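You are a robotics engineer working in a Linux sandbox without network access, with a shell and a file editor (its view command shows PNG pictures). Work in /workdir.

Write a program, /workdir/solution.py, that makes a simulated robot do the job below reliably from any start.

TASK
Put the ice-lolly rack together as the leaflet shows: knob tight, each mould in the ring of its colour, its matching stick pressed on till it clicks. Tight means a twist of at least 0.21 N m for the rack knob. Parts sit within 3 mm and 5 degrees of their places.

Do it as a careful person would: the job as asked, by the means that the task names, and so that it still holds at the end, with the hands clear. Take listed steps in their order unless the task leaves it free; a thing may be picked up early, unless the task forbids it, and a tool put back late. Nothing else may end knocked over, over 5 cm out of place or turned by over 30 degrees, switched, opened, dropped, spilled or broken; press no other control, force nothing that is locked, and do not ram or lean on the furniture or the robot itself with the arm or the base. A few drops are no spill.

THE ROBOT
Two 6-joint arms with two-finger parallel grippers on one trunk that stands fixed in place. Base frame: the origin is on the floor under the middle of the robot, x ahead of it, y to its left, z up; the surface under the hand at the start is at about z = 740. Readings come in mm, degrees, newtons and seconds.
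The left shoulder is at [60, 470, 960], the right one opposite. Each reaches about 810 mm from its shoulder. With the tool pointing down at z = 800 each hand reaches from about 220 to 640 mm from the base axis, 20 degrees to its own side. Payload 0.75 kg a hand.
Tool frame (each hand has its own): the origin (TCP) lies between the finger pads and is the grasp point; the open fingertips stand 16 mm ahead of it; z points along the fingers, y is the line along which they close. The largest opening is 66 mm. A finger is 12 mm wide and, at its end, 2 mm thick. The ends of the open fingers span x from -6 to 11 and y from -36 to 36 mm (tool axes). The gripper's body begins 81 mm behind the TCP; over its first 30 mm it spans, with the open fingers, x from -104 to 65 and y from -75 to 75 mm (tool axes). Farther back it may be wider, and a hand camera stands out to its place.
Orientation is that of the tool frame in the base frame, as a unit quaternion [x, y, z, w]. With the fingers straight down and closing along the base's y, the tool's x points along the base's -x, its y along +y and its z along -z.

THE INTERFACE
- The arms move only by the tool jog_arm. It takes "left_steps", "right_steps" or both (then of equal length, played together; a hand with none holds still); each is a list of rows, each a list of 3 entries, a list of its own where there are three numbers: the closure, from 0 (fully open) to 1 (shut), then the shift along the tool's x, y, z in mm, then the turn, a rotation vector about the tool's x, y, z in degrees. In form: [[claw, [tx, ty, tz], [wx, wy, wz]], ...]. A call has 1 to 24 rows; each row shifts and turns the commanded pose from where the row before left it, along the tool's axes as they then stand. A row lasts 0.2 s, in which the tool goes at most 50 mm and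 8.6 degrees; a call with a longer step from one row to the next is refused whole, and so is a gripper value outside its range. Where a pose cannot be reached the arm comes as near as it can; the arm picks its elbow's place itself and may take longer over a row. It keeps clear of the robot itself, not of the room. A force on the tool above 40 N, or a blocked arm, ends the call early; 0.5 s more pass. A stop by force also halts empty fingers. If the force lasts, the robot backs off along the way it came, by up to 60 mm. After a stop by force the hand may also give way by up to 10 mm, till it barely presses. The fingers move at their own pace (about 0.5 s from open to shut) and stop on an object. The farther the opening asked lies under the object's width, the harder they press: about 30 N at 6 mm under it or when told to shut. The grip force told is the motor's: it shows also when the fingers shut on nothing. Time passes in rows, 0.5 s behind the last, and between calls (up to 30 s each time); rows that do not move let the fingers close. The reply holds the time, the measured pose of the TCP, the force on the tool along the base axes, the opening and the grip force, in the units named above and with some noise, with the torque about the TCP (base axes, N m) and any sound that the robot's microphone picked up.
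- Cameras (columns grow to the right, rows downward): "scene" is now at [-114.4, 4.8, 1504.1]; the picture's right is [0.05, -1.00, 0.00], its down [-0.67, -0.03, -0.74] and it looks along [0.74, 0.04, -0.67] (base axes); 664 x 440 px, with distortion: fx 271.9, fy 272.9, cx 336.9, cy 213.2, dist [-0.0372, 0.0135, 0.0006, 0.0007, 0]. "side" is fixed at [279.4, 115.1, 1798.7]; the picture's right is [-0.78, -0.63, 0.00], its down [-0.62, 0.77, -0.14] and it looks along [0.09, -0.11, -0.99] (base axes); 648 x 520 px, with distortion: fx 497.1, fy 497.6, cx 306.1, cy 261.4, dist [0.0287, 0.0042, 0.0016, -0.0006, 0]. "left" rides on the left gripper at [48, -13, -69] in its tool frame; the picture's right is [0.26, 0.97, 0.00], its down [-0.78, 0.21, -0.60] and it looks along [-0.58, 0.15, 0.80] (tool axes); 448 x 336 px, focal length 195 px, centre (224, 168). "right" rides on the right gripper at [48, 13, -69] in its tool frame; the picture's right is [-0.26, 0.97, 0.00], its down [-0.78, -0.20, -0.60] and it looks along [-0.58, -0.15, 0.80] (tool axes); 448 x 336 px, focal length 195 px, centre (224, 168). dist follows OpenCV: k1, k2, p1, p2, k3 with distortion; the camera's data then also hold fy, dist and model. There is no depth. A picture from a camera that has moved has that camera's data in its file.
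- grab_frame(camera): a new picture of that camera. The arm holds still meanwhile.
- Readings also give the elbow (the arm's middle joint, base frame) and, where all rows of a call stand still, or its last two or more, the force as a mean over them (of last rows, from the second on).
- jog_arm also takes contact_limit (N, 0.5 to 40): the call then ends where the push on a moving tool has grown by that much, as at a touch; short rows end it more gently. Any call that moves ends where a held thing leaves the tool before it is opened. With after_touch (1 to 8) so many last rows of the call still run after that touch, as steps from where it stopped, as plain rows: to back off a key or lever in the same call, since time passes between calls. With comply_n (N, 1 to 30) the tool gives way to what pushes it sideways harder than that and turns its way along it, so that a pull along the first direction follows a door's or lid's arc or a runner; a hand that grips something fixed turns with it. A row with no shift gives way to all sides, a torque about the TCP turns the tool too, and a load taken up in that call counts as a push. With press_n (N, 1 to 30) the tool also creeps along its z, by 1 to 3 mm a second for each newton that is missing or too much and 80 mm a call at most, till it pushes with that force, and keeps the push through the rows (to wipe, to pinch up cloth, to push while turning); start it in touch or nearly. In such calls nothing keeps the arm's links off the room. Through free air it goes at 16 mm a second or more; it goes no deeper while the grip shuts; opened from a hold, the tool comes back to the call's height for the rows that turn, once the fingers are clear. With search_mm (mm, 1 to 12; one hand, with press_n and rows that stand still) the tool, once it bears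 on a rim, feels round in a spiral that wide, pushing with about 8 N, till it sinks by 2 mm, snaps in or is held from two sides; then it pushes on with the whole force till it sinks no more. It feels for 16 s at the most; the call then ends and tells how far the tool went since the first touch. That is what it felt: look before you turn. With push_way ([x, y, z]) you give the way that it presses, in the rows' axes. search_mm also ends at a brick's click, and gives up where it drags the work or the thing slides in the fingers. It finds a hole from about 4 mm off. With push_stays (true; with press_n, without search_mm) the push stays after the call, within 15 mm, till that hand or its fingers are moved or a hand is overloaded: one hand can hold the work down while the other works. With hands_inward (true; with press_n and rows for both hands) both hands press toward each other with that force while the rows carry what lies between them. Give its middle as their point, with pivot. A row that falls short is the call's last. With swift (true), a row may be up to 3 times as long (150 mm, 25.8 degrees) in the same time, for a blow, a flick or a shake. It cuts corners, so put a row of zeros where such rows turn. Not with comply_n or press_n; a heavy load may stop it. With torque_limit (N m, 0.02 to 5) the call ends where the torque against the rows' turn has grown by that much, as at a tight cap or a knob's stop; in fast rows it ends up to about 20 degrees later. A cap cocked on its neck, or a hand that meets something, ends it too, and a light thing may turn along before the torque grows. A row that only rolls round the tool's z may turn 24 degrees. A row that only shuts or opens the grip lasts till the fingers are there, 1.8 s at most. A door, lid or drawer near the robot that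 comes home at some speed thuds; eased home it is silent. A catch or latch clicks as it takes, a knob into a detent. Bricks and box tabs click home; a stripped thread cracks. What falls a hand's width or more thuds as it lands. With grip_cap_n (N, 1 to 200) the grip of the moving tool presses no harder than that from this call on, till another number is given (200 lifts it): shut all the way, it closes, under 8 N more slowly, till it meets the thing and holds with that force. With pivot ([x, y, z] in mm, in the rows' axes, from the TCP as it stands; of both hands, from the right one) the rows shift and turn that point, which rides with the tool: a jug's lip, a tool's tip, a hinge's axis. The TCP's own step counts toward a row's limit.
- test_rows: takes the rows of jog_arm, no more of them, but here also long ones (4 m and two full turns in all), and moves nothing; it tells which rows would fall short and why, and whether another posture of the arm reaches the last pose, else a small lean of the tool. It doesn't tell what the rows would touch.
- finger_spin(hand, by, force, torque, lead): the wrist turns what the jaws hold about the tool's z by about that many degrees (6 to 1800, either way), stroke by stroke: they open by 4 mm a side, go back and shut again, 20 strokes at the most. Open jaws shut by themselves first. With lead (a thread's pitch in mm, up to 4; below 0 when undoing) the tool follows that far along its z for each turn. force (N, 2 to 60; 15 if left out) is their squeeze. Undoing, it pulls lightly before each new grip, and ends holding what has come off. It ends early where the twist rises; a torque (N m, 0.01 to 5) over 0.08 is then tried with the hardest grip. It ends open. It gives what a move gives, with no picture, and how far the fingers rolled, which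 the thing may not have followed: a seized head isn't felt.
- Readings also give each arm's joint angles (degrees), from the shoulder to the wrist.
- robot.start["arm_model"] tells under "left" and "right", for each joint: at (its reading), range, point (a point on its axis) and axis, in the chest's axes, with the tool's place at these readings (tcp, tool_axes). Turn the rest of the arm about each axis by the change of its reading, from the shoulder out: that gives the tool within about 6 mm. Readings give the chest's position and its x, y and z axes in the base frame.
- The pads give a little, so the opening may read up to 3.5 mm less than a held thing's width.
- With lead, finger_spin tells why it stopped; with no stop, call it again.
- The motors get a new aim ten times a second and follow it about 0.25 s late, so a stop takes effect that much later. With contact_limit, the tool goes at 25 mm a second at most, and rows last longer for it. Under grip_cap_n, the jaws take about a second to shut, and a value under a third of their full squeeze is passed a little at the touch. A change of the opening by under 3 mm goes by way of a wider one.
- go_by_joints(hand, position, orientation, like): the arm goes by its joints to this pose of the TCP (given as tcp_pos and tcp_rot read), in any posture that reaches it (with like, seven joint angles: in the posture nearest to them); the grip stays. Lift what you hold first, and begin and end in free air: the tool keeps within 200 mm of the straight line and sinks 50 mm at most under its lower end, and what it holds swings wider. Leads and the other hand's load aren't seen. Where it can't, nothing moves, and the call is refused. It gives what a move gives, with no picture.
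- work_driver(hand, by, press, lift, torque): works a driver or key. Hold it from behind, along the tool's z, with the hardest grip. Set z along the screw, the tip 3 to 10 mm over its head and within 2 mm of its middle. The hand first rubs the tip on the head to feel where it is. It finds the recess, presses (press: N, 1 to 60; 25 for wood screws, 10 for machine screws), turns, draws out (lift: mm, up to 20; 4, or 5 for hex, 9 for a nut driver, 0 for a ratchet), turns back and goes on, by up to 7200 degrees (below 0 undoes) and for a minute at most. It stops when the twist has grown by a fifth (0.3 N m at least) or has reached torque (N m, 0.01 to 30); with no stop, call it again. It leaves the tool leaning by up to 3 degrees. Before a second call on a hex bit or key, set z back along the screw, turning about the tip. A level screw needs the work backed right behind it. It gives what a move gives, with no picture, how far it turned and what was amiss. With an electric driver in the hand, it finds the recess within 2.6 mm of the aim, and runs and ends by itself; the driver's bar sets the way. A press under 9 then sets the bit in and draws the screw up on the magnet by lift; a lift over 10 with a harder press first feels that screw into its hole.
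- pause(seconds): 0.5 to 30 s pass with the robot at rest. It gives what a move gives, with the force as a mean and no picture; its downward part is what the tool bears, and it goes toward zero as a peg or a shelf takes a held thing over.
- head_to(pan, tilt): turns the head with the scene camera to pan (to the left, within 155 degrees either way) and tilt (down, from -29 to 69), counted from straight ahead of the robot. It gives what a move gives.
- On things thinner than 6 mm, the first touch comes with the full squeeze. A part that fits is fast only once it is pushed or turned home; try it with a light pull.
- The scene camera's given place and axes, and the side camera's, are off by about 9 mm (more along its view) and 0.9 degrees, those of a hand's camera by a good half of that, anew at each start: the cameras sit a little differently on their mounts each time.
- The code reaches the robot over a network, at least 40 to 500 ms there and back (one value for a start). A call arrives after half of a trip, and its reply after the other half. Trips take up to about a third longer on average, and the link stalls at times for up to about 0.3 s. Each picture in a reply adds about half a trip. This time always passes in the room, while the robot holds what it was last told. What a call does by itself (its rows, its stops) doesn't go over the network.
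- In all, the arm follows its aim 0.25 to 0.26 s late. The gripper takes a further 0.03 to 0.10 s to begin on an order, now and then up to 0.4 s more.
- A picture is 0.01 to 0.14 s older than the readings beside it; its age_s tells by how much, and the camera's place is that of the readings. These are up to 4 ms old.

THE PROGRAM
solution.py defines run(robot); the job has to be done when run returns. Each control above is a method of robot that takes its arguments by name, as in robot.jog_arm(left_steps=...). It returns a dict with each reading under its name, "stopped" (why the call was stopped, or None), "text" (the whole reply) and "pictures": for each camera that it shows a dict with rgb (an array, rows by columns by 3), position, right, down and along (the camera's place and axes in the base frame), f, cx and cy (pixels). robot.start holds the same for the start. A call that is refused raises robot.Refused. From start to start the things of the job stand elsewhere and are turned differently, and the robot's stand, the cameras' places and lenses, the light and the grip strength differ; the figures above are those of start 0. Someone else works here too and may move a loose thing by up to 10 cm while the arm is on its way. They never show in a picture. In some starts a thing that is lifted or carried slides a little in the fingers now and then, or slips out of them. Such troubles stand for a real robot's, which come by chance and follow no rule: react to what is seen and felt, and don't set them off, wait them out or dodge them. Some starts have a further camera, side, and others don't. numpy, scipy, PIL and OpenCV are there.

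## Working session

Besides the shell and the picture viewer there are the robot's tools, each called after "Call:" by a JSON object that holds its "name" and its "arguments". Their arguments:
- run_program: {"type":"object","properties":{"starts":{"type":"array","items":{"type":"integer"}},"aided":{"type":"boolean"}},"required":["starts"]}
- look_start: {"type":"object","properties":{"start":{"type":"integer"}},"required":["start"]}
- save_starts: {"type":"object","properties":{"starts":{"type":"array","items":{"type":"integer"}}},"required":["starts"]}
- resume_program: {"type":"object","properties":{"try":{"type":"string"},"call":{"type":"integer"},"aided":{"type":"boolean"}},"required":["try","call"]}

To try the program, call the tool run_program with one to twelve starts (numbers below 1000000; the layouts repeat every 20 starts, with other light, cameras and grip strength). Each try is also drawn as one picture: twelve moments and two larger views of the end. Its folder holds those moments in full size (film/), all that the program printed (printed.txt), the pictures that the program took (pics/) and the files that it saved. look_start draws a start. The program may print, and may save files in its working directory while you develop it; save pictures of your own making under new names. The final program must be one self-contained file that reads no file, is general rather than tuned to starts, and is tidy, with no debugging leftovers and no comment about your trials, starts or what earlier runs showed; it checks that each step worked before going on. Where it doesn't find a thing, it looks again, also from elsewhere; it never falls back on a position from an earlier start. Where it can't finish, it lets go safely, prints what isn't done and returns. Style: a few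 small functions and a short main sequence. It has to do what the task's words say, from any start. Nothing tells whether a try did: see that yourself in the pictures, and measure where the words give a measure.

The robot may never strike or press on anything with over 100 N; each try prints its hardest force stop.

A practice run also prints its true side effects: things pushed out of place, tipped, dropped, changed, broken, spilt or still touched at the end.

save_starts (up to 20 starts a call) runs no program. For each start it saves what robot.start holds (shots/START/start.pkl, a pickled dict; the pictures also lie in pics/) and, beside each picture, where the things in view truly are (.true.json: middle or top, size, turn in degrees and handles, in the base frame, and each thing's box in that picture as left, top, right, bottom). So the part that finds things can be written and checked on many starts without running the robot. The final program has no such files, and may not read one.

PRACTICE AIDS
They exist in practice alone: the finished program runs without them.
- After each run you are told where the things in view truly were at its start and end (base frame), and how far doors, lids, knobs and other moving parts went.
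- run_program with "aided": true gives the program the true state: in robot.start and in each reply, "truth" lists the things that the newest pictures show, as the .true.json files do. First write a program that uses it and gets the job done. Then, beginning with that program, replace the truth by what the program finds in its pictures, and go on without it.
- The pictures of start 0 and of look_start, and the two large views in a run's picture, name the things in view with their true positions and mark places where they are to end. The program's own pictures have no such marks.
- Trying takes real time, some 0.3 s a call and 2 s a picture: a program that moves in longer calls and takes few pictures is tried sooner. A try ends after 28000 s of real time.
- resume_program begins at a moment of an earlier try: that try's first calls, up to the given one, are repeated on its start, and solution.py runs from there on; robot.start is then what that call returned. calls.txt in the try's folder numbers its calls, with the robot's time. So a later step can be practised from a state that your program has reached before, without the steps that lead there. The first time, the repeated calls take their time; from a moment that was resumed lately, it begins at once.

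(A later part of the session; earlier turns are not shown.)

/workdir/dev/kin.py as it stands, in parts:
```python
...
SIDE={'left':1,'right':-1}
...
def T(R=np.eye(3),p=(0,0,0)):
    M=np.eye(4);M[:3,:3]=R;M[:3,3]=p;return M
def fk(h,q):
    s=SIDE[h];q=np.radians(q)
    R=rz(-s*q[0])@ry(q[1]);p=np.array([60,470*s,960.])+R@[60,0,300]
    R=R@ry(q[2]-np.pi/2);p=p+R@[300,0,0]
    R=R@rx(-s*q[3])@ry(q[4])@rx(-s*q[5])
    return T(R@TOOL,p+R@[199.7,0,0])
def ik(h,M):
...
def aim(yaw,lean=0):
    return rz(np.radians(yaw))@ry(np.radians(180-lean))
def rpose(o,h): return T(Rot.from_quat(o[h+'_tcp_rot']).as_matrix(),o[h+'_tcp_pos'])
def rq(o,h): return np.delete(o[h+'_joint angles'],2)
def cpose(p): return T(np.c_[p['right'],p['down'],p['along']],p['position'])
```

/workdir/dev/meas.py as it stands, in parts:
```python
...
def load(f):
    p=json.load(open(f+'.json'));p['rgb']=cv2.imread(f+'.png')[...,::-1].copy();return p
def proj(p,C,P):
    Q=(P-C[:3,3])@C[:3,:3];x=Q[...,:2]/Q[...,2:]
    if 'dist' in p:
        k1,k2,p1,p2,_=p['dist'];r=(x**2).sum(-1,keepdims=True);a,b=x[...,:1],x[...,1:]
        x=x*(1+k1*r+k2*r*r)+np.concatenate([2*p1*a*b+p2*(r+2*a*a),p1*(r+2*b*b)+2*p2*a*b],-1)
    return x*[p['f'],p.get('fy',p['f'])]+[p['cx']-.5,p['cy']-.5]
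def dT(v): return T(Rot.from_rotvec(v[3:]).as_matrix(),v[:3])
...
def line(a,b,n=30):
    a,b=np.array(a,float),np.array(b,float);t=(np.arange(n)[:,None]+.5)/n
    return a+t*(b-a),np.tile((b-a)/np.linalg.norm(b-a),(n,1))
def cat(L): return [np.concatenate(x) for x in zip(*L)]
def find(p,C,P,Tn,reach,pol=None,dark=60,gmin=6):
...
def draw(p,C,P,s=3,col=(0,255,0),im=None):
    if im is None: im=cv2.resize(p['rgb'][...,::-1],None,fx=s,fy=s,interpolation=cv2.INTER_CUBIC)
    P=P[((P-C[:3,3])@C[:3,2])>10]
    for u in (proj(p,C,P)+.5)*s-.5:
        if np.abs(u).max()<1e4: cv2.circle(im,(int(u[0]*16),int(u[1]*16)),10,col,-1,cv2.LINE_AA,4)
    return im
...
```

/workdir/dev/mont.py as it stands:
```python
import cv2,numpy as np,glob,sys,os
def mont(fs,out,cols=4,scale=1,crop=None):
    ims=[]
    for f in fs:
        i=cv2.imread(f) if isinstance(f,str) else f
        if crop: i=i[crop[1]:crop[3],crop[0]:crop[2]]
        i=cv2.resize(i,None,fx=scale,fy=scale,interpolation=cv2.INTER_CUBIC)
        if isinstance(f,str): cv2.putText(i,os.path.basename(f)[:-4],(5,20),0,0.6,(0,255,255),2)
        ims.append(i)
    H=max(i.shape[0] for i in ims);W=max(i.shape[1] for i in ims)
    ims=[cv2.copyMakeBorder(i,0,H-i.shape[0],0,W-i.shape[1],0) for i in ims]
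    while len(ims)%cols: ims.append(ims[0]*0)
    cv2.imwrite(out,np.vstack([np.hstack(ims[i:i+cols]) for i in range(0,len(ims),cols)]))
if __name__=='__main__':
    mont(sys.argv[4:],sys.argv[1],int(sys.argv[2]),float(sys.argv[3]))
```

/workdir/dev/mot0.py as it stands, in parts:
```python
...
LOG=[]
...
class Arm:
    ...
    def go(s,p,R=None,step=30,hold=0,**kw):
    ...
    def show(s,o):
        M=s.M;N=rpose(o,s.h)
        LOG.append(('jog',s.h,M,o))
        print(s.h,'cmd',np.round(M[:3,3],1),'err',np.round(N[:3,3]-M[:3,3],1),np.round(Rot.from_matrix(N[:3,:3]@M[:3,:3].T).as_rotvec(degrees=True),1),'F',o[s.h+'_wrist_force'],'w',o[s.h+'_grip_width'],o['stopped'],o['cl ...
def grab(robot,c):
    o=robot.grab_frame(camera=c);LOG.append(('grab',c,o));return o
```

View /workdir/v/a.png

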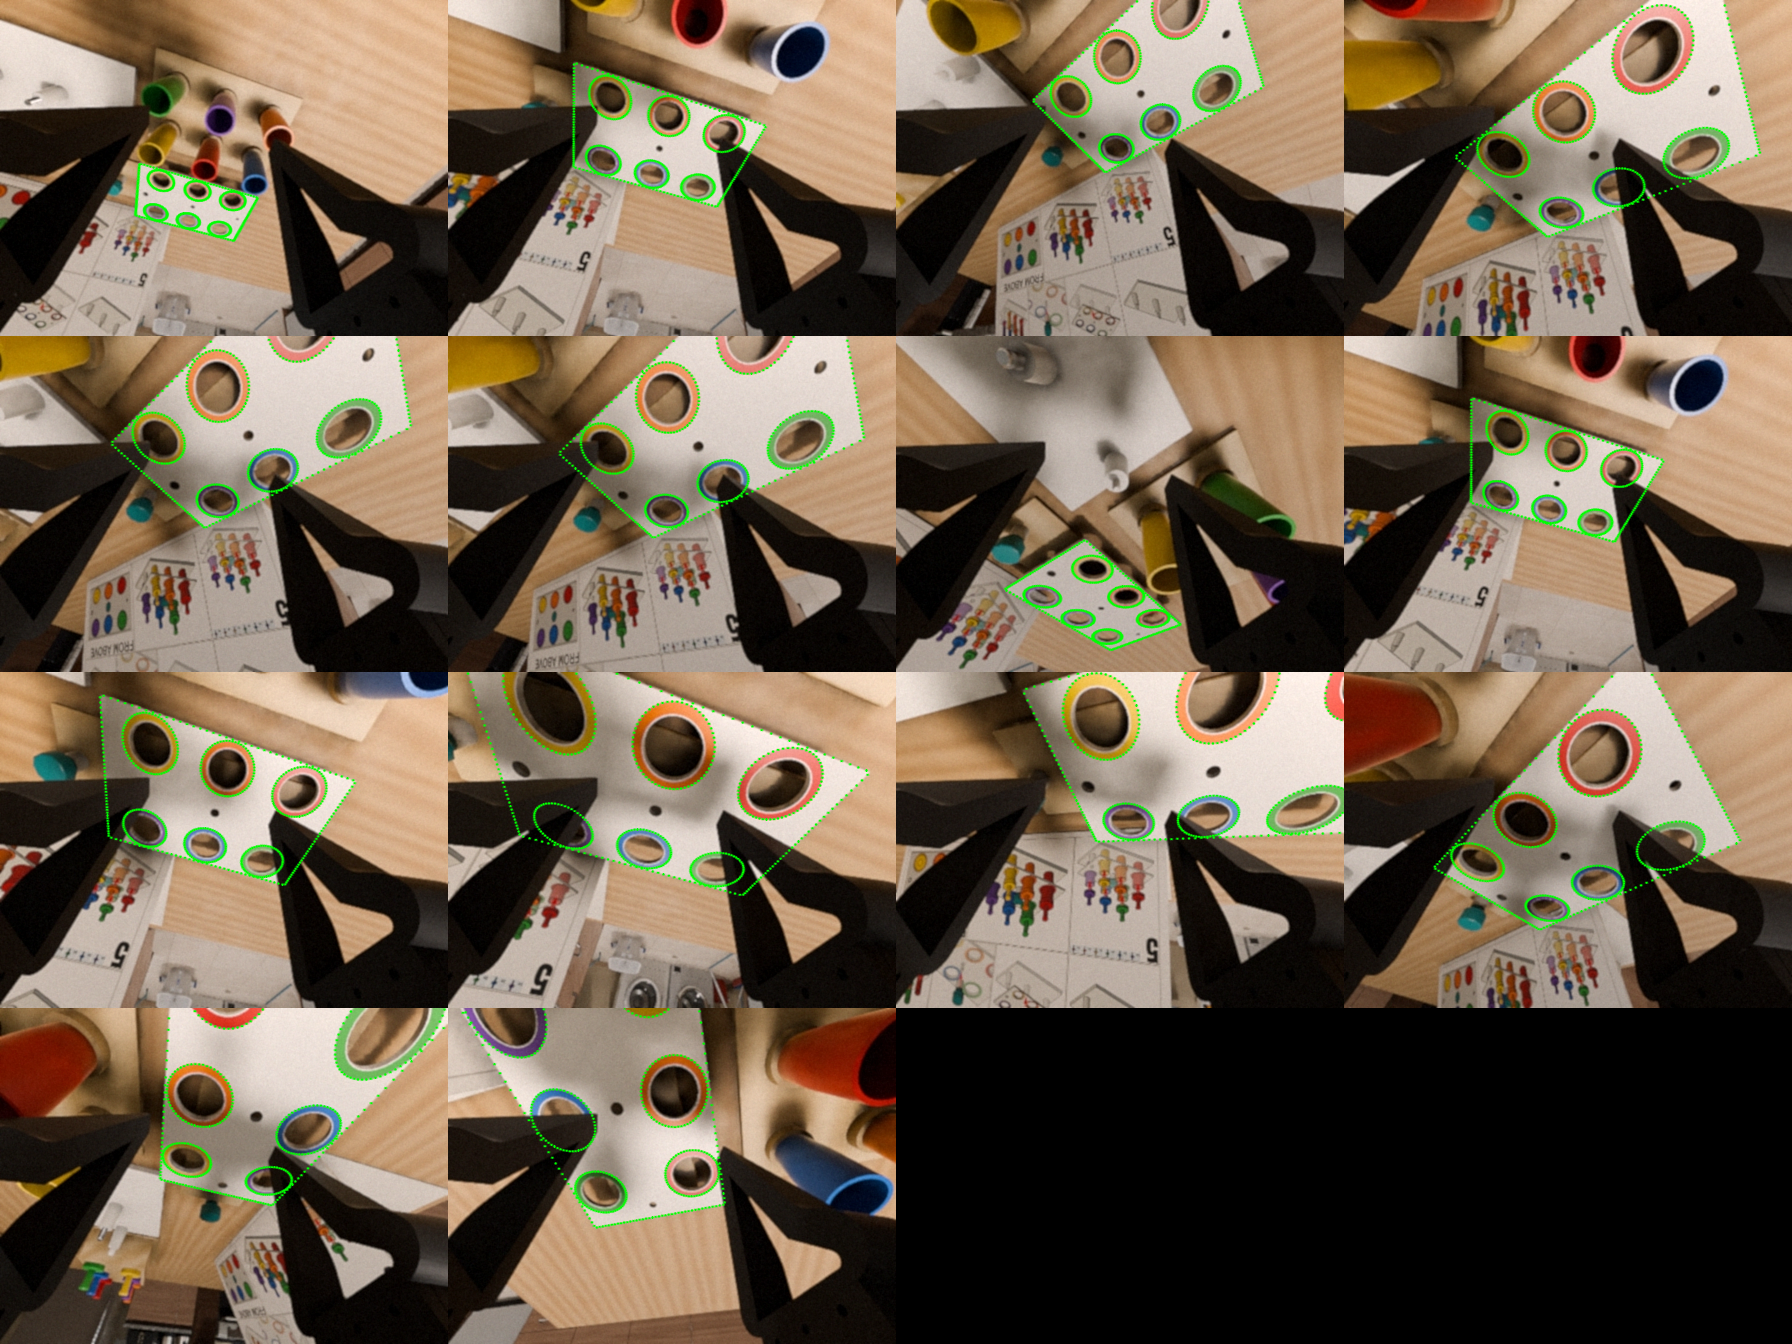

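```bash
cd /workdir/dev; cat > g3.py <<'EOF'
from meas import *
from mont import mont
import pickle
ims=[]
for f in ['002_start0/pics/033_left','002_start0/pics/056_left','002_start0/pics/060_left','003_start0/pics/078_right']:
    p=load('../runs/'+f)
    im=(255*(p['rgb'][...,::-1]/255.)**0.55).astype(np.uint8)
    ims.append(cv2.resize(im[80:230,110:340],None,fx=4,fy=4,interpolation=cv2.INTER_CUBIC))
mont(ims,'../v/a.png',2)
np.set_printoptions(precision=4)
for h in SIDE:
  M=[]
  for s in range(20):
    st=pickle.load(open(f'../shots/{s}/start.pkl','rb'))
    M.append(np.linalg.inv(rpose(st,h))@cpose(st['pictures'][h]))
  print(np.mean(M,0),np.std(M,0))
EOF
time python3 g3.py
```

```text
[[  0.2562  -0.7758  -0.5765  47.8175]
 [  0.9666   0.2053   0.1533 -12.8424]
 [ -0.0006  -0.5966   0.8026 -68.3493]
 [  0.       0.       0.       1.    ]] [[0.0011 0.0009 0.001  0.2376]
 [0.0003 0.001  0.001  0.1979]
 [0.001  0.001  0.0008 0.2271]
 [0.     0.     0.     0.    ]]
[[ -0.2563  -0.7758  -0.5765  47.6844]
 [  0.9666  -0.2054  -0.1532  12.7889]
 [  0.0004  -0.5965   0.8026 -69.7489]
 [  0.       0.       0.       1.    ]] [[0.0011 0.0008 0.0011 0.3047]
 [0.0003 0.001  0.0012 0.3361]
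 [0.0012 0.001  0.0008 0.1709]
 [0.     0.     0.     0.    ]]
real	0m2.242s
user	0m1.528s
sys	0m0.824s
```

View /workdir/v/a.png

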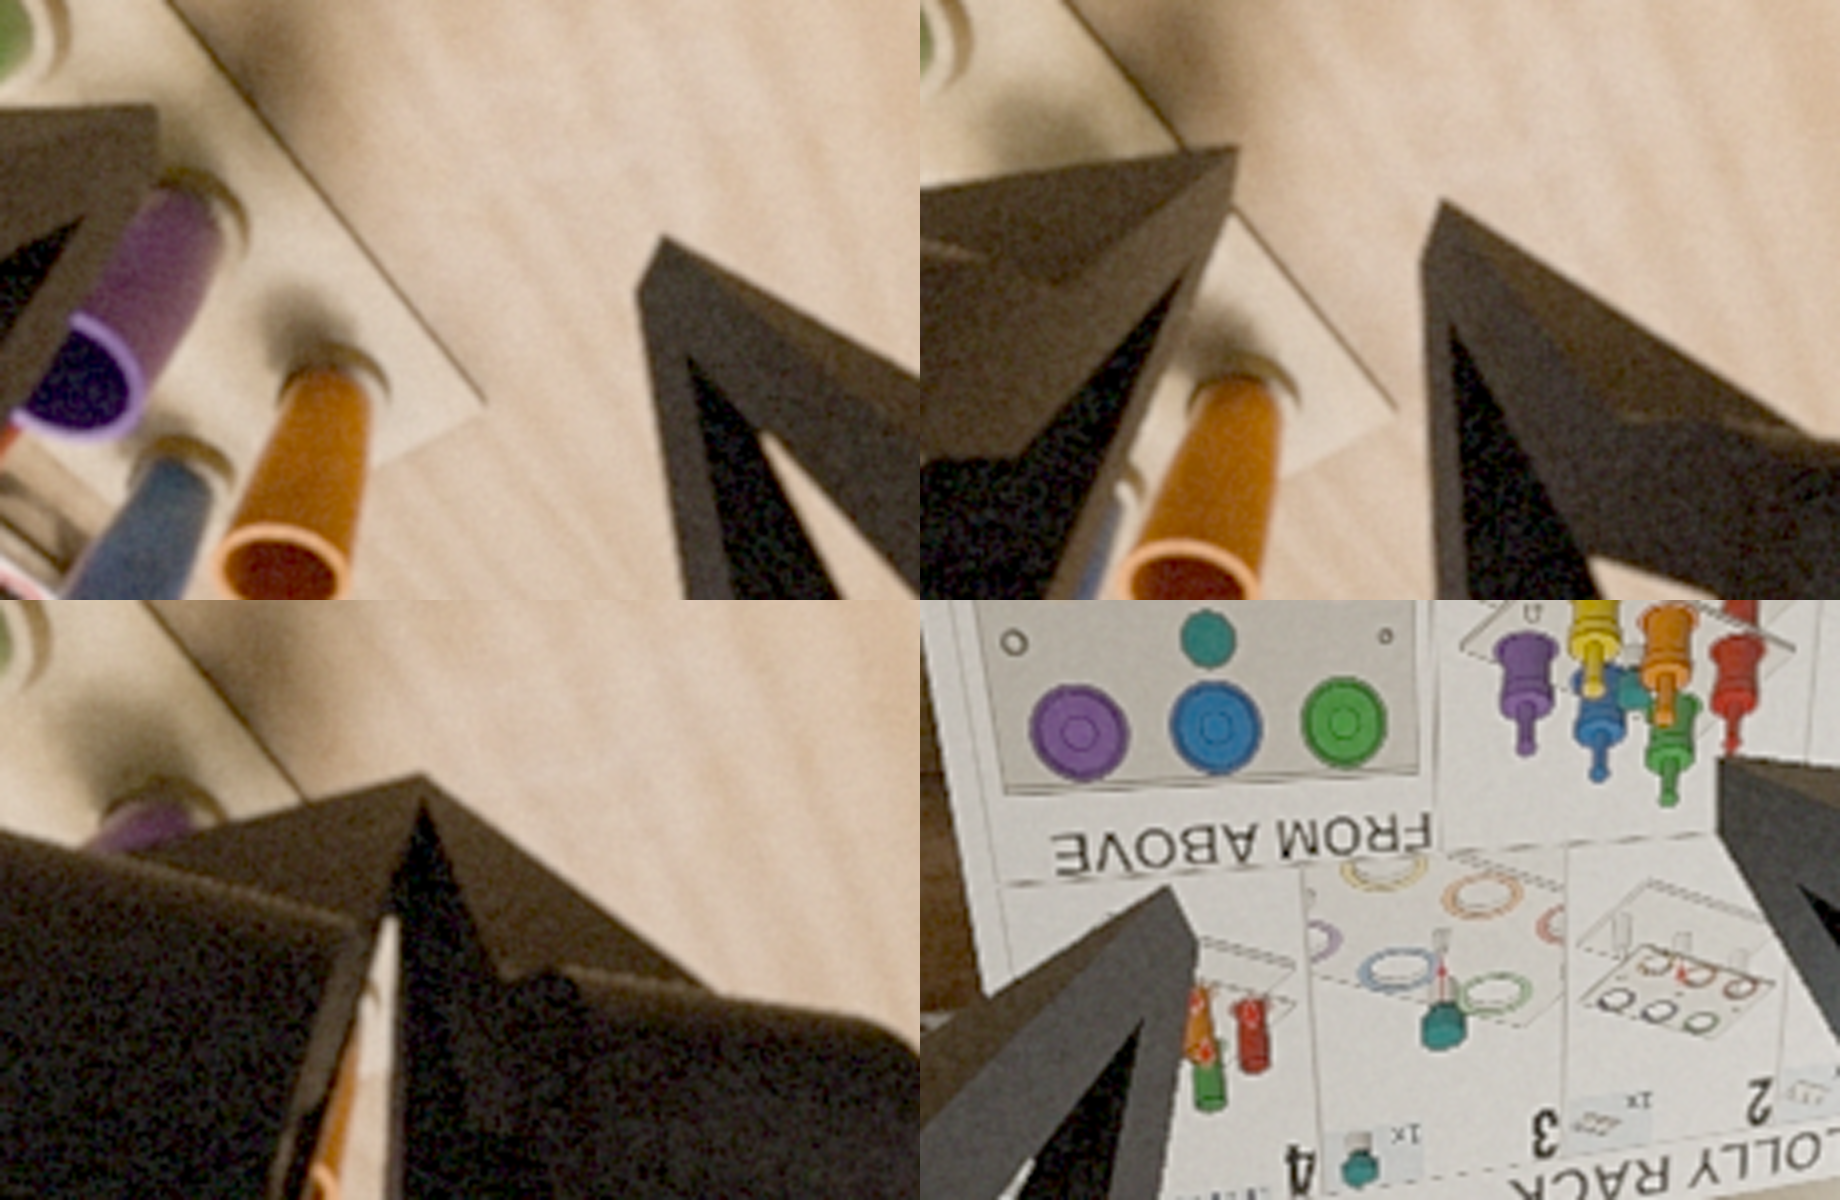

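```bash
cd /workdir/dev; cat > g4.py <<'EOF'
from meas import *
from mont import mont
import pickle
from scipy.sparse import lil_matrix
def mount(h):
    s=SIDE[h];a=np.array([-.5765,.1532*s,.8026]);r=np.array([.2562*s,.9666,0]);a/=np.linalg.norm(a);r-=a*(r@a);r/=np.linalg.norm(r)
    return T(np.c_[r,np.cross(a,r),a],[47.75,-12.8*s,-69.05])
def model(g,w):
    L=[];pol=[]
    for k,s in enumerate((1,-1)):
        ax,ay,bx,ox,oy,ix=g[6*k:6*k+6] if len(g)>6 else g
        A=np.array([ax,s*(w+ay),16]);B=np.array([bx,s*w,16]);o=np.array([ox,s*oy,-1]);i=np.array([ix,0,-1])
        seg=[line(A+32*o,A+1.5*o,20),line(A+(B-A)*.2,A+(B-A)*.8,8),line(B+2*i,B+45*i,20)]
        L+=seg;pol+=[s]*48
    return cat(L)+[np.array(pol)]
g=np.array([5,0,-5,.25,.3,-.1])
data=[]
for h in SIDE:
  for s in range(20):
    p=load(f'../shots/{s}/pics/000_{h}');data.append((p,h,33.05,len(data)))
for f,w in (('033',33.05),('053',22.95),('056',13.0)): data.append((load(f'../runs/002_start0/pics/{f}_left'),'left',w,0))
data.append((load('../runs/003_start0/pics/078_right'),'right',33.05,20))
V=np.zeros((40,6))
def tips(p,h):
    v=cv2.GaussianBlur(p['rgb'].max(2),(0,0),1)<75
    return v
ims=[]
# coarse shift
for p,h,w,k in data[:40]:
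    P,Tn,pol=model(g,w);C=mount(h);v=cv2.GaussianBlur(np.minimum(p['rgb'].max(2),110).astype(np.float32),(0,0),1.5)
    best=None
    for dx in range(-12,13,1):
      for dy in range(-12,13,1):
       for dz in (-6,0,6):
        Ck=C@T(p=[dx,dy,dz]);u=proj(p,Ck,P);t=proj(p,Ck,P+.1*Tn)-u;t/=np.linalg.norm(t,axis=1,keepdims=True);n=np.c_[-t[:,1],t[:,0]]*pol[:,None]
        a=(u+3*n).astype(np.float32)[None];b=(u-3*n).astype(np.float32)[None]
        sc=(cv2.remap(v,a,None,1)-cv2.remap(v,b,None,1)).mean()
        if best is None or abs(sc)>abs(best[0]): best=(sc,dx,dy,dz)
    V[k,:3]=best[1:];sg=np.sign(best[0])
for R in (10,6,4,3,2,2):
    obs=[]
    for p,h,w,k in data:
        P,Tn,pol=model(g,w);q=dict(p);q['rgb']=np.minimum(p['rgb'],255)
        e,n,ok=find(q,mount(h)@dT(V[k]),P,Tn,R,pol*sg,dark=-1,gmin=12);obs.append((e,n,ok))
    def res(x):
        g=x[:6];V=x[6:].reshape(40,6);r=[]
        for (p,h,w,k),(e,n,ok) in zip(data,obs):
            r.append((((proj(p,mount(h)@dT(V[k]),model(g,w)[0])-e)*n).sum(1)*ok))
        return np.r_[np.concatenate(r),(V/[3,3,3,.005,.005,.005]).ravel()*.3]
    S=lil_matrix((96*len(data)+240,246));S[:96*len(data),:6]=1
    for j,d in enumerate(data): S[96*j:96*j+96,6+6*d[3]:12+6*d[3]]=1
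    for j in range(240): S[96*len(data)+j,6+j]=1
    r=least_squares(res,np.r_[g,V.ravel()],jac_sparsity=S,x_scale=np.r_[1,1,1,.05,.05,.05,np.tile([1,1,1,.005,.005,.005],40)],loss='soft_l1',f_scale=R/6,max_nfev=15)
    g=r.x[:6];V=r.x[6:].reshape(40,6);print(R,np.round(g,3),np.median(np.abs(r.fun)))
print(V[:,:3].mean(0),V[:,:3].std(0),np.degrees(V[:,3:].std(0)));print(V[0],V[20]);print(np.abs(V[:,:3]).max(0))
pickle.dump(V,open('mounts.pkl','wb'))
mont([draw(p,mount(h)@dT(V[k]),model(g,w)[0],2)[100:500,150:750] for p,h,w,k in data[::5]+data[-3:]],'../v/a.png',3)
EOF
time python3 g4.py
```

```text
10 [ 7.04  0.   -3.16  0.25  0.3  -0.16] 0.13596108941863871
6 [ 7.18 -0.04 -3.11  0.25  0.3  -0.17] 0.12366131166450053
4 [ 7.32 -0.03 -2.94  0.25  0.3  -0.17] 0.11332823501336725
3 [ 7.37 -0.   -2.86  0.25  0.29 -0.17] 0.10913146630797627
2 [ 7.44  0.01 -2.78  0.25  0.29 -0.17] 0.10426420863060379
2 [ 7.48  0.01 -2.74  0.25  0.29 -0.17] 0.1047631651780539
[-0.27  1.77 -1.04] [4.06 2.63 5.26] [0.5  1.78 0.56]
[ 6.96  6.98 -5.38  0.01 -0.01 -0.01] [-8.5  -0.69  1.16  0.01  0.   -0.  ]
[ 9.68  6.98 11.82]
real	0m48.163s
user	0m47.505s
sys	0m0.788s
```

View /workdir/v/a.png

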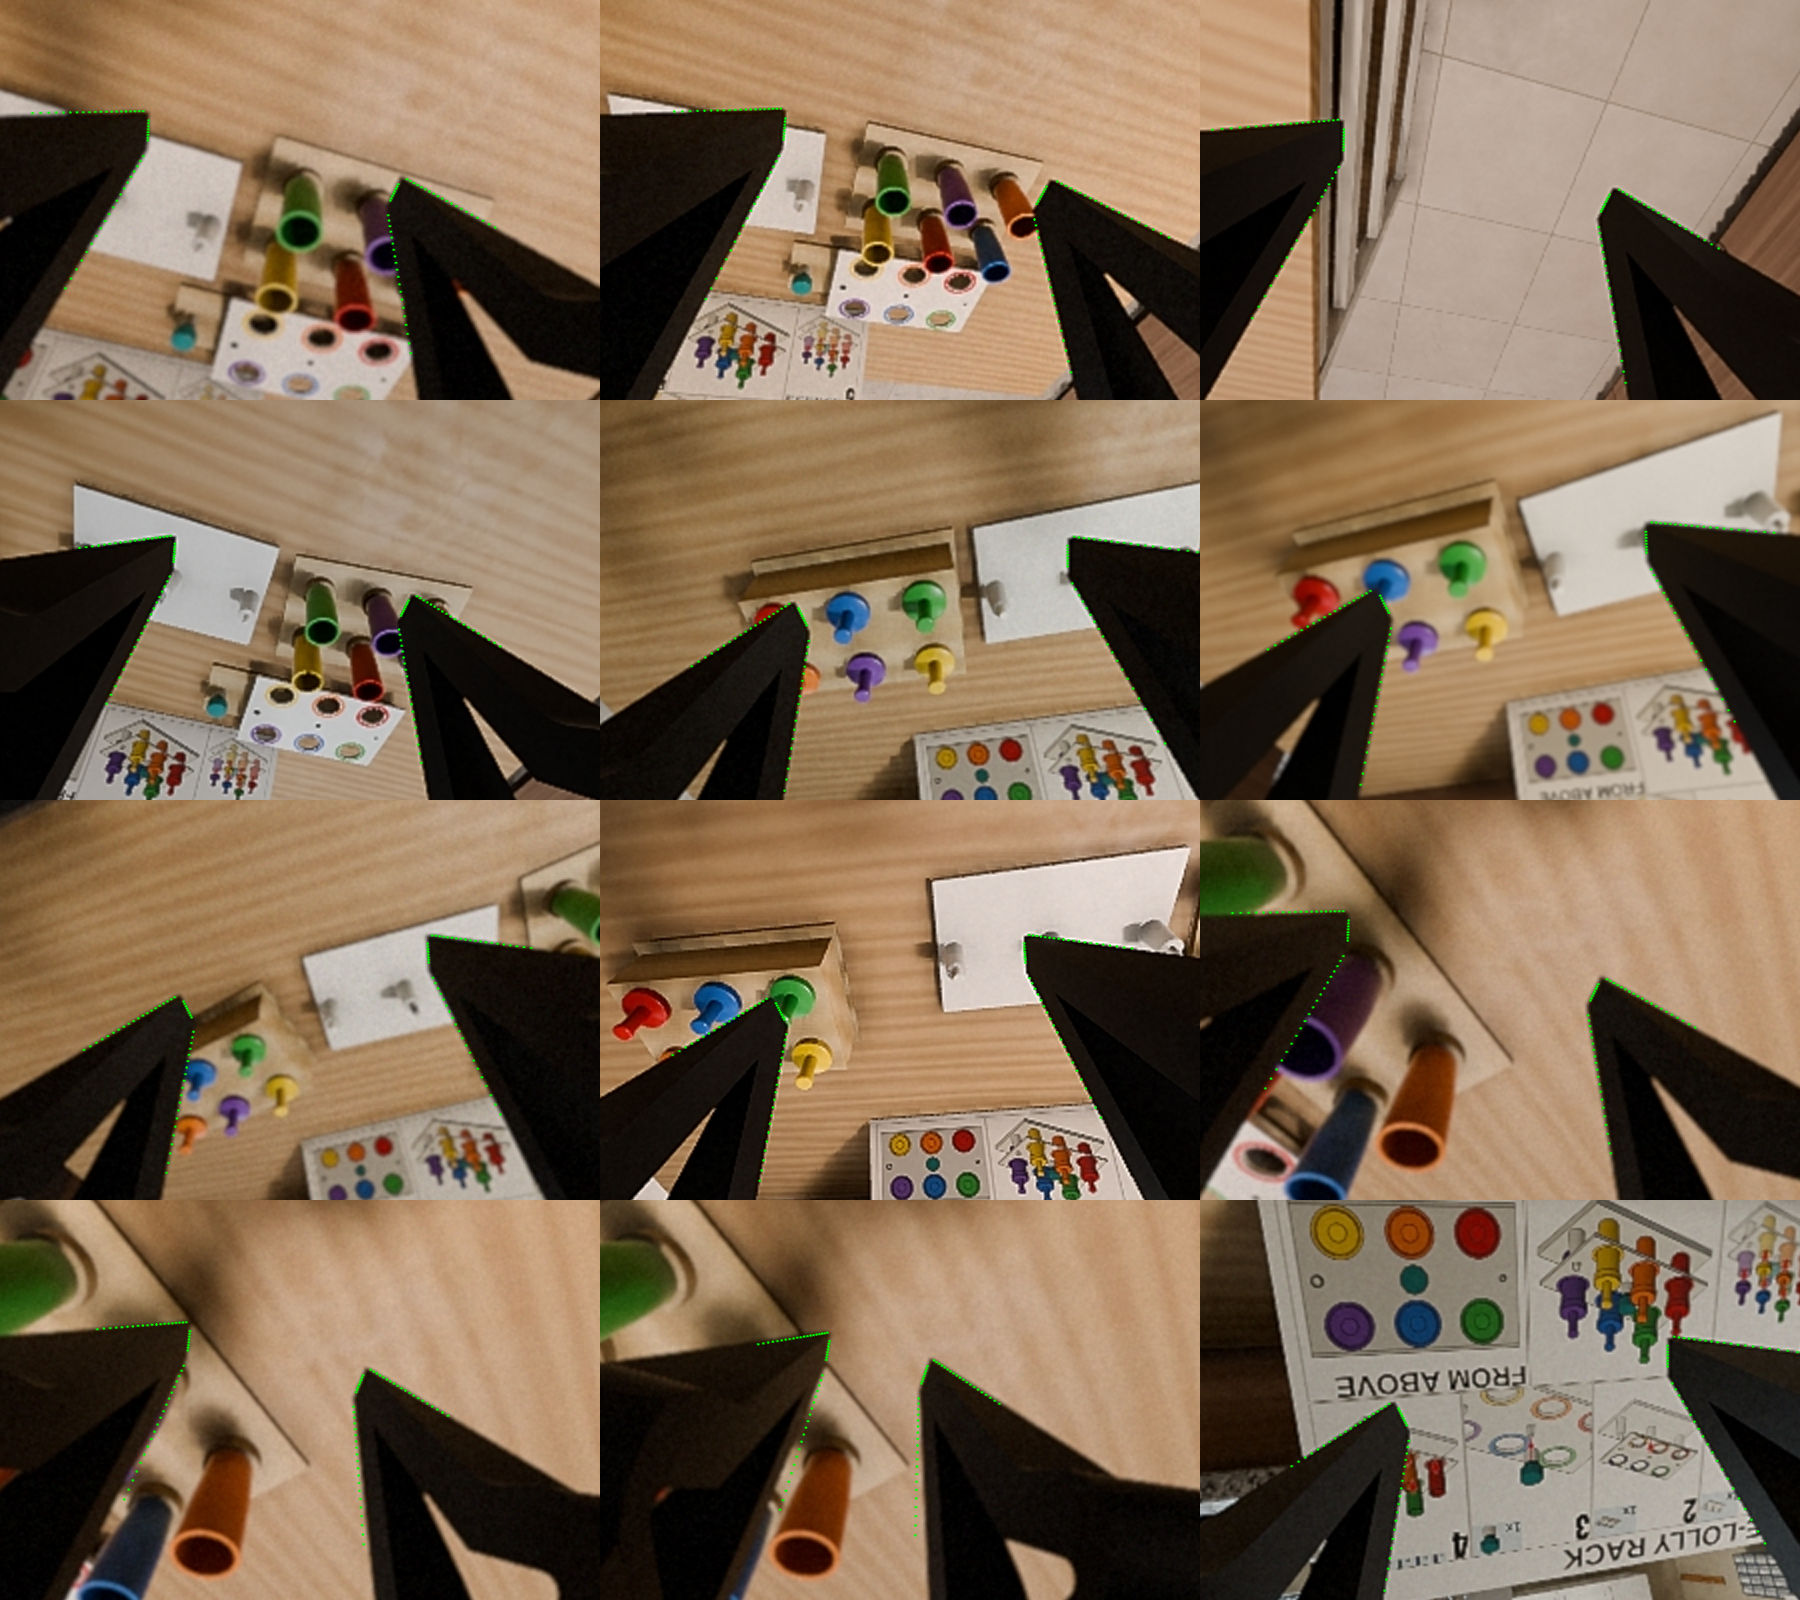

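```bash
cd /workdir/dev; python3 - <<'EOF'
s=open('g4.py').read()
s=s.replace("ax,ay,bx,ox,oy,ix=g[6*k:6*k+6] if len(g)>6 else g","ax,ay,bx,ox,oy,ix,iy,by=g")
s=s.replace("B=np.array([bx,s*w,16])","B=np.array([bx,s*(w+by),16])").replace("i=np.array([ix,0,-1])","i=np.array([ix,s*iy,-1])")
s=s.replace("g=np.array([5,0,-5,.25,.3,-.1])","g=np.array([7,0,-3,.25,.3,-.15,.02,0])")
s=s.replace("g=x[:6];V=x[6:]","g=x[:8];V=x[8:]").replace("246));S[:96*len(data),:6]","248));S[:96*len(data),:8]").replace("6+6*d[3]:12+6*d[3]","8+6*d[3]:14+6*d[3]").replace("+j,6+j]","+j,8+j]").replace("np.r_[1,1,1,.05,.05,.05,","np.r_[1,1,1,.05,.05,.05,.05,1,").replace("g=r.x[:6];V=r.x[6:]","g=r.x[:8];V=r.x[8:]")
s=s.replace("jac_sparsity=S,","jac=lambda x:approx_derivative(res,x,method='2-point',sparsity=S).toarray(),").replace("import pickle","import pickle\nfrom scipy.optimize._numdiff import approx_derivative")
s=s.replace("ravel()*.3]","ravel()*.5]").replace("loss='soft_l1',f_scale=R/6","loss='soft_l1',f_scale=max(R/6,.5)").replace("np.round(g,3)","list(np.round(g,3))")
s=s.replace("seg=[line(A+32*o,A+1.5*o,20)","seg=[line(A+(32 if w>20 else 22)*o,A+1.5*o,20)")
open('g4.py','w').write(s)
EOF
time python3 g4.py | sed 's/np.float64//g'
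```

```text
10 [(7.685), (0.472), (-2.485), (0.205), (0.429), (-0.316), (0.08), (0.299)] 0.11980564332602947
6 [(7.859), (0.482), (-2.32), (0.198), (0.452), (-0.34), (0.089), (0.313)] 0.10710312945090988
4 [(8.027), (0.467), (-2.152), (0.198), (0.453), (-0.341), (0.089), (0.315)] 0.10038670598129146
3 [(8.096), (0.501), (-2.069), (0.197), (0.454), (-0.344), (0.09), (0.332)] 0.09572906496519709
2 [(8.093), (0.505), (-2.084), (0.197), (0.455), (-0.344), (0.09), (0.346)] 0.09511980308252482
2 [(8.09), (0.509), (-2.087), (0.197), (0.455), (-0.344), (0.09), (0.348)] 0.09376326791226407
[-0.38  0.92 -2.39] [3.22 3.2  5.47] [0.21 0.33 0.28]
[ 5.54  6.82 -7.27  0.01  0.01 -0.01] [-6.98 -1.72 -0.47 -0.   -0.01 -0.  ]
[ 9.07  6.82 13.78]
real	0m43.631s
user	0m51.389s
sys	0m1.640s
```

```bash
cd /workdir/dev; cat >> meas.py <<'EOF'
def mount(h):
    s=SIDE[h];a=np.array([-.5765,.1532*s,.8026]);r=np.array([.2562*s,.9666,0]);a/=np.linalg.norm(a);r-=a*(r@a);r/=np.linalg.norm(r)
    return T(np.c_[r,np.cross(a,r),a],[47.75,-12.8*s,-69.05])
inv=np.linalg.inv
EOF
cat > g5.py <<'EOF'
from meas import *
import pickle
V=pickle.load(open('mounts.pkl','rb'));R=pickle.load(open('plateposes.pkl','rb'))
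X=T(np.eye(3),[627,230,773])
for run in ('002','003'):
  L=pickle.load(open(f'../runs/{run}_start0/log.pkl','rb'));prev=None;q=None
  for e in L:
    if e[0]=='jog' and e[1]=='left': prev=q;q=rq(e[-1],'left');o=e[-1]
    if e[0]=='grab' and e[1]=='left':
        p=e[-1]['pictures']['left']
        for f,C in R.items():
            if f.startswith(run) and np.allclose(load('../runs/'+f)['position'],p['position']):
                M=X@C@inv(mount('left')@dT(V[0]));qt=ik('left',M);N=rpose(o,'left')
                print(f[-8:],q,np.sign(np.round(q-prev)) if prev is not None else '','dq',None if qt is None else qt-q,'dp',M[:3,3]-N[:3,3],Rot.from_matrix(M[:3,:3]@N[:3,:3].T).as_rotvec(degrees=True))
EOF
python3 g5.py
```

```text
008_left [35.1 13.1 93.6  0.3 73.  35.1] [ 1.  1. -1.  0. -1.  1.] dq [-1.54 -1.06  1.35  4.69 -1.6  -1.27] dp [-2.12 -3.39  1.16] [-4.39  1.41  1.67]
010_left [25.7 44.9 50.6  0.4 84.5 25.8] [-1.  1. -1.  0.  1. -1.] dq [-1.6  -2.04  3.59  4.71 -2.85 -1.41] dp [-1.97  0.02  1.58] [-4.8   0.66  0.76]
013_left [ 24.1  63.2  14.4   0.5 101.5 -28.1] [-1.  1. -1.  0.  1. -1.] dq [-1.68 -5.79 10.55  4.77 -6.37 -1.19] dp [0.83 0.33 5.76] [-4.99  0.32 -0.11]
015_left [ 24.   60.2  32.5   0.5  88.4 -28.3] [ 0. -1.  1.  0. -1.  0.] dq [-1.55 -2.74  7.54  4.7  -3.43 -1.36] dp [-10.64   4.42 -10.83] [-3.76  3.08  0.7 ]
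017_left [ 24.5  68.5  13.5   0.5  96.6 -28. ] [ 0.  1. -1.  0.  1.  0.] dq [-1.57 -5.81 10.92  4.69 -6.44 -1.15] dp [ 0.18 -0.7   3.86] [-4.88  0.71  0.09]
019_left [ 24.5  68.8  13.9   0.5  97.  -27.9] [0. 0. 0. 0. 0. 0.] dq [-1.55 -5.81 11.38  4.69 -6.59 -1.22] dp [-0.8   0.23  1.5 ] [-4.63  0.88  0.19]
027_left [43.4 61.5 31.1  0.  89.  80.4] [ 1. -1.  1.  0. -1.  1.] dq [-1.3  -3.63  6.62  4.52 -4.34 -0.82] dp [-3.42 -0.37  3.02] [-4.2   2.01  0.89]
004_left [25.7 45.3 49.7  0.3 85.1 25.5]  dq [-1.56 -2.06  3.7   4.81 -3.07 -1.32] dp [-1.82 -0.46  1.53] [-4.93  0.64  0.82]
006_left [24.4 55.7 37.7  0.5 86.5 24.3] [-1.  1. -1.  0.  1. -1.] dq [-1.62 -2.43  4.65  4.77 -3.36 -1.37] dp [-1.63  0.29  1.02] [-4.85  0.78  0.72]
008_left [24.7 55.2 48.5 -3.6 69.4 25.6] [ 0.  0.  1. -1. -1.  1.] dq [-1.55 -1.72  3.31  4.65 -2.81 -1.16] dp [-1.01  1.24  0.68] [-4.52  0.66  1.45]
010_left [28.3 55.4 45.7  0.6 64.5 -1.4] [ 1.  0. -1.  1. -1. -1.] dq [-1.44 -1.86  3.17  4.87 -2.61 -1.24] dp [0.   1.51 4.  ] [-4.41  0.84  1.32]
013_left [ 20.8  55.   49.2   0.6  77.5 -39.1] [-1.  0.  1.  0.  1. -1.] dq [-1.58 -1.54  2.83  4.76 -2.09 -1.47] dp [-1.33  0.63  1.29] [-4.58  0.69  1.42]
015_left [ 20.   54.8  46.2  10.1  75.9 -72.1] [-1.  0. -1.  1. -1. -1.] dq [-1.57 -1.42  2.69  4.87 -1.97 -1.78] dp [0.57 0.71 3.96] [-4.67  0.4   1.18]
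018_left [22.2 57.3 40.3  0.7 82.1 81.8] [ 1.  1. -1. -1.  1.  1.] dq [-1.5  -2.15  4.16  4.51 -2.95 -1.12] dp [-1.96 -0.04  1.42] [-4.57  0.66  1.15]
```

```bash
cd /workdir/dev; cat > g6.py <<'EOF'
from meas import *
import pickle
L=pickle.load(open(f'../runs/003_start0/log.pkl','rb'));prev={}
for e in L:
    if e[0]=='jog':
        h=e[1];o=e[-1];qc=ik(h,e[2]);q=ik(h,rpose(o,h))
        if h in prev: print(h[0],np.round(qc).astype(int),'dcmd',np.round(qc-prev[h],0).astype(int),'e',qc-q)
        prev[h]=qc
EOF
python3 g6.py
```

```text
l [24 56 37  0 87 24] dcmd [ -1  11 -12   0   2  -1] e [-0.02  0.43 -0.44 -0.47  0.09  0.01]
l [25 53 50 -5 68 26] dcmd [  1  -3  12  -5 -18   2] e [ 0.29 -2.09  0.95 -0.89 -1.02  0.67]
l [28 55 46  0 64 -2] dcmd [  4   2  -4   5  -5 -28] e [ 0.16 -0.08  0.27 -0.26 -0.72 -0.31]
l [ 21  52  51   0  77 -39] dcmd [ -8  -3   4   0  14 -38] e [-0.16 -2.65  1.25 -0.67 -0.33 -0.26]
l [ 20  55  46  10  76 -72] dcmd [ -1   3  -4  10  -1 -33] e [-0.15  0.01 -0.01 -0.42 -0.25 -0.25]
l [22 58 40  0 82 82] dcmd [  2   3  -6 -10   7 154] e [-0.    0.53 -0.69 -0.63  0.4   0.34]
l [25 40 64 -1 60  5] dcmd [  3 -17  25  -1 -22 -77] e [ 0.08 -2.24  0.8  -0.42 -0.78 -0.18]
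l [35 56 43 -2 56  5] dcmd [ 10  16 -21  -1  -4   0] e [ 0.26  0.21  0.1  -0.69 -0.95 -0.06]
l [34 53 60  1 32 -2] dcmd [  0  -3  17   3 -24  -7] e [-0.24 -2.05  1.09  0.02 -1.34 -0.2 ]
l [34 45 80  5  9 -5] dcmd [  0  -8  21   3 -23  -4] e [-0.23 -2.02  1.33 -0.15 -1.35 -0.49]
l [33 44 60  5 46 -9] dcmd [ -1  -2 -20   0  37  -4] e [-0.12 -1.47 -1.3  -0.63  0.95 -0.24]
l [47 45 55 -1 66  2] dcmd [14  1 -6 -5 20 12] e [ 0.23 -0.4  -0.06 -0.4  -0.22  0.26]
l [47 47 58 -1 60  2] dcmd [ 0  2  4  0 -6  0] e [ 0.13  0.27  1.1  -0.25 -0.97  0.09]
l [ 49  47  62 -13  62  54] dcmd [  2   0   3 -12   2  51] e [ 0.16  0.28  0.05 -0.63  0.49  0.51]
l [ 51  41  77 -25  39  48] dcmd [  3  -6  16 -12 -24  -6] e [ 0.08 -1.99  0.65 -0.3  -0.65 -0.43]
l [ 54  43  77 -21  50  66] dcmd [ 2  2  0  4 11 18] e [ 0.1   0.6  -0.06  0.11 -0.    0.11]
l [ 58  43  84 -37  38  74] dcmd [  4  -1   7 -15 -12   8] e [ 0.32 -0.14  0.71 -1.2  -0.34  1.02]
l [ 65  42  96 -81  39 121] dcmd [  7   0  12 -44   1  47] e [ 0.26 -0.31  0.78 -1.52  0.4   1.27]
l [ 58  31  82 -20  58  68] dcmd [ -6 -11 -14  61  18 -53] e [-0.23 -1.56 -0.28  0.22  0.02 -0.5 ]
l [44 24 92  0 64 44] dcmd [-14  -7  10  20   7 -24] e [-0.31 -1.46  0.55  0.19  0.1  -0.4 ]
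l [41 30 86  0 64 41] dcmd [-3  6 -6  0  0 -3] e [-0.22  0.88 -0.61 -0.11 -0.03 -0.17]
l [ 54  15 110 -23  45  70] dcmd [ 13 -14  24 -23 -19  29] e [ 0.3  -1.44  0.85 -0.82 -0.64  0.64]
l [ 52  25 110 -27  36  73] dcmd [-2  9  0 -4 -9  3] e [-0.38  0.8  -0.06 -0.43 -0.59 -0.08]
l [ 49  17 128 -59  26 101] dcmd [ -3  -7  18 -31 -10  28] e [-0.3  -1.12  0.79 -1.74 -0.25  0.82]
l [ 32  -4 116   0  68  32] dcmd [-17 -21 -12  59  42 -68] e [-0.12 -0.84 -0.73 -0.22  0.62 -0.03]
r [50 36 67 -1 67  5] dcmd [ 35  50 -50  -1 -11 -10] e [ 0.03  0.74 -0.65  0.06  0.09 -0.51]
r [44 45 64  0 62 -1] dcmd [-5  8 -3  1 -5 -6] e [-0.26  0.36  0.15  0.16 -0.73 -0.48]
r [ 50  40  77 -22  45  53] dcmd [  5  -5  13 -22 -16  54] e [ 0.17 -2.03  0.52 -0.54 -0.15  0.51]
r [ 55  40  85 -30  45  75] dcmd [ 6  0  7 -7 -1 22] e [ 0.27 -1.78  0.78 -0.37 -0.21  0.5 ]
r [53 34 73 -9 67 56] dcmd [ -3  -6 -11  21  22 -19] e [-0.18 -1.86 -0.5   0.25  0.33 -0.01]
r [39 31 80  0 69 39] dcmd [-14  -3   6   9   2 -17] e [-0.24 -1.9   0.53  0.3   0.26 -0.47]
r [ 50  17 106 -21  46  64] dcmd [ 12 -15  27 -21 -23  25] e [ 0.37 -1.78  1.02 -0.77 -0.58  0.62]
r [ 52  21 111 -42  36  84] dcmd [  1   5   4 -20 -10  20] e [ 0.32  0.73  0.73 -0.97 -0.53  0.81]
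r [ 53  14 132 -86  34 129] dcmd [  1  -7  22 -45  -2  45] e [ 0.15 -1.31  0.95 -1.42  0.18  0.98]
r [ 53   5 130 -71  37 110] dcmd [  0  -9  -2  16   2 -19] e [ 0.07 -1.29 -0.31  0.12  0.16 -0.12]
r [ 36  36  66 -16  40  25] dcmd [-17  31 -64  55   3 -85] e [-0.21  0.7  -0.69 -0.31  0.    0.05]
r [ 33  49  52 -13  40  20] dcmd [ -3  13 -14   3   0  -5] e [-0.06  0.64 -0.7  -0.74 -0.05  0.43]
r [ 33  19  88 -13  57  38] dcmd [  0 -30  35   0  17  18] e [-0.09 -1.83  0.52 -0.38  0.38  0.37]
r [ 32  -6 109   0  77 -58] dcmd [ -1 -26  21  13  20 -96] e [ 0.16 -1.1   0.39 -0.18  0.44 -0.28]
```

```bash
cd /workdir/dev; cat > e2.py <<'EOF'
def run(robot):
  try:
    L=Arm(robot,'left');R=Arm(robot,'right')
    tr={t['name']:t for t in robot.start['truth']['things']} if isinstance(robot.start['truth'],dict) else {t['name']:t for t in robot.start['truth']}
    print(tr.keys())
    L.go([330,300,1000],aim(0));grab(robot,'left')
    for c in (.3,.5,.7,.85):
        L.claw=c;L.go(L.M[:3,3],hold=2);grab(robot,'left')
    L.claw=0
    L.go([560,230,930],aim(-10,15))
    L.go([570,230,890],aim(-10,15),step=10);grab(robot,'left')
    q0=ik('left',L.M)
    def to(d,pic=True,**k):
        M=fk('left',q0+d);L.go(M[:3,3],M[:3,:3],**k)
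        if pic: grab(robot,'left')
    s=np.array([1,1,-1,1,1,1])
    for d in [.5,1,1.5,2,2.25,2.5]: to(s*d)
    for k in range(3):
        o=robot.pause(seconds=2);L.show(o)
    grab(robot,'left')
    for d in [2,1.5,1,.5,0,-.5,-1,-1.5,-1.75,-2]: to(s*d)
    for k in range(3):
        o=robot.pause(seconds=2);L.show(o)
    grab(robot,'left')
    for d in [2,-2,2,-2]: to(s*d)
    for d in [2,-2]: to(s*d,step=3)
    c=tr['lolly stand']['centre']
    R.claw=1
    R.go([c[0]-50,c[1]-90,880],aim(20,20))
    R.go([c[0]-50,c[1]-90,785],aim(20,20),step=10);grab(robot,'right')
    for i in range(4):
        R.go(R.M[:3,3]+[15,0,0],step=3);o=grab(robot,'right')
    R.go(R.M[:3,3]+[-30,0,100],step=10)
  finally:
    pickle.dump(LOG,open('log.pkl','wb'))
EOF
cat kin.py mot0.py e2.py > ../solution.py
```

```text
(no output)
```

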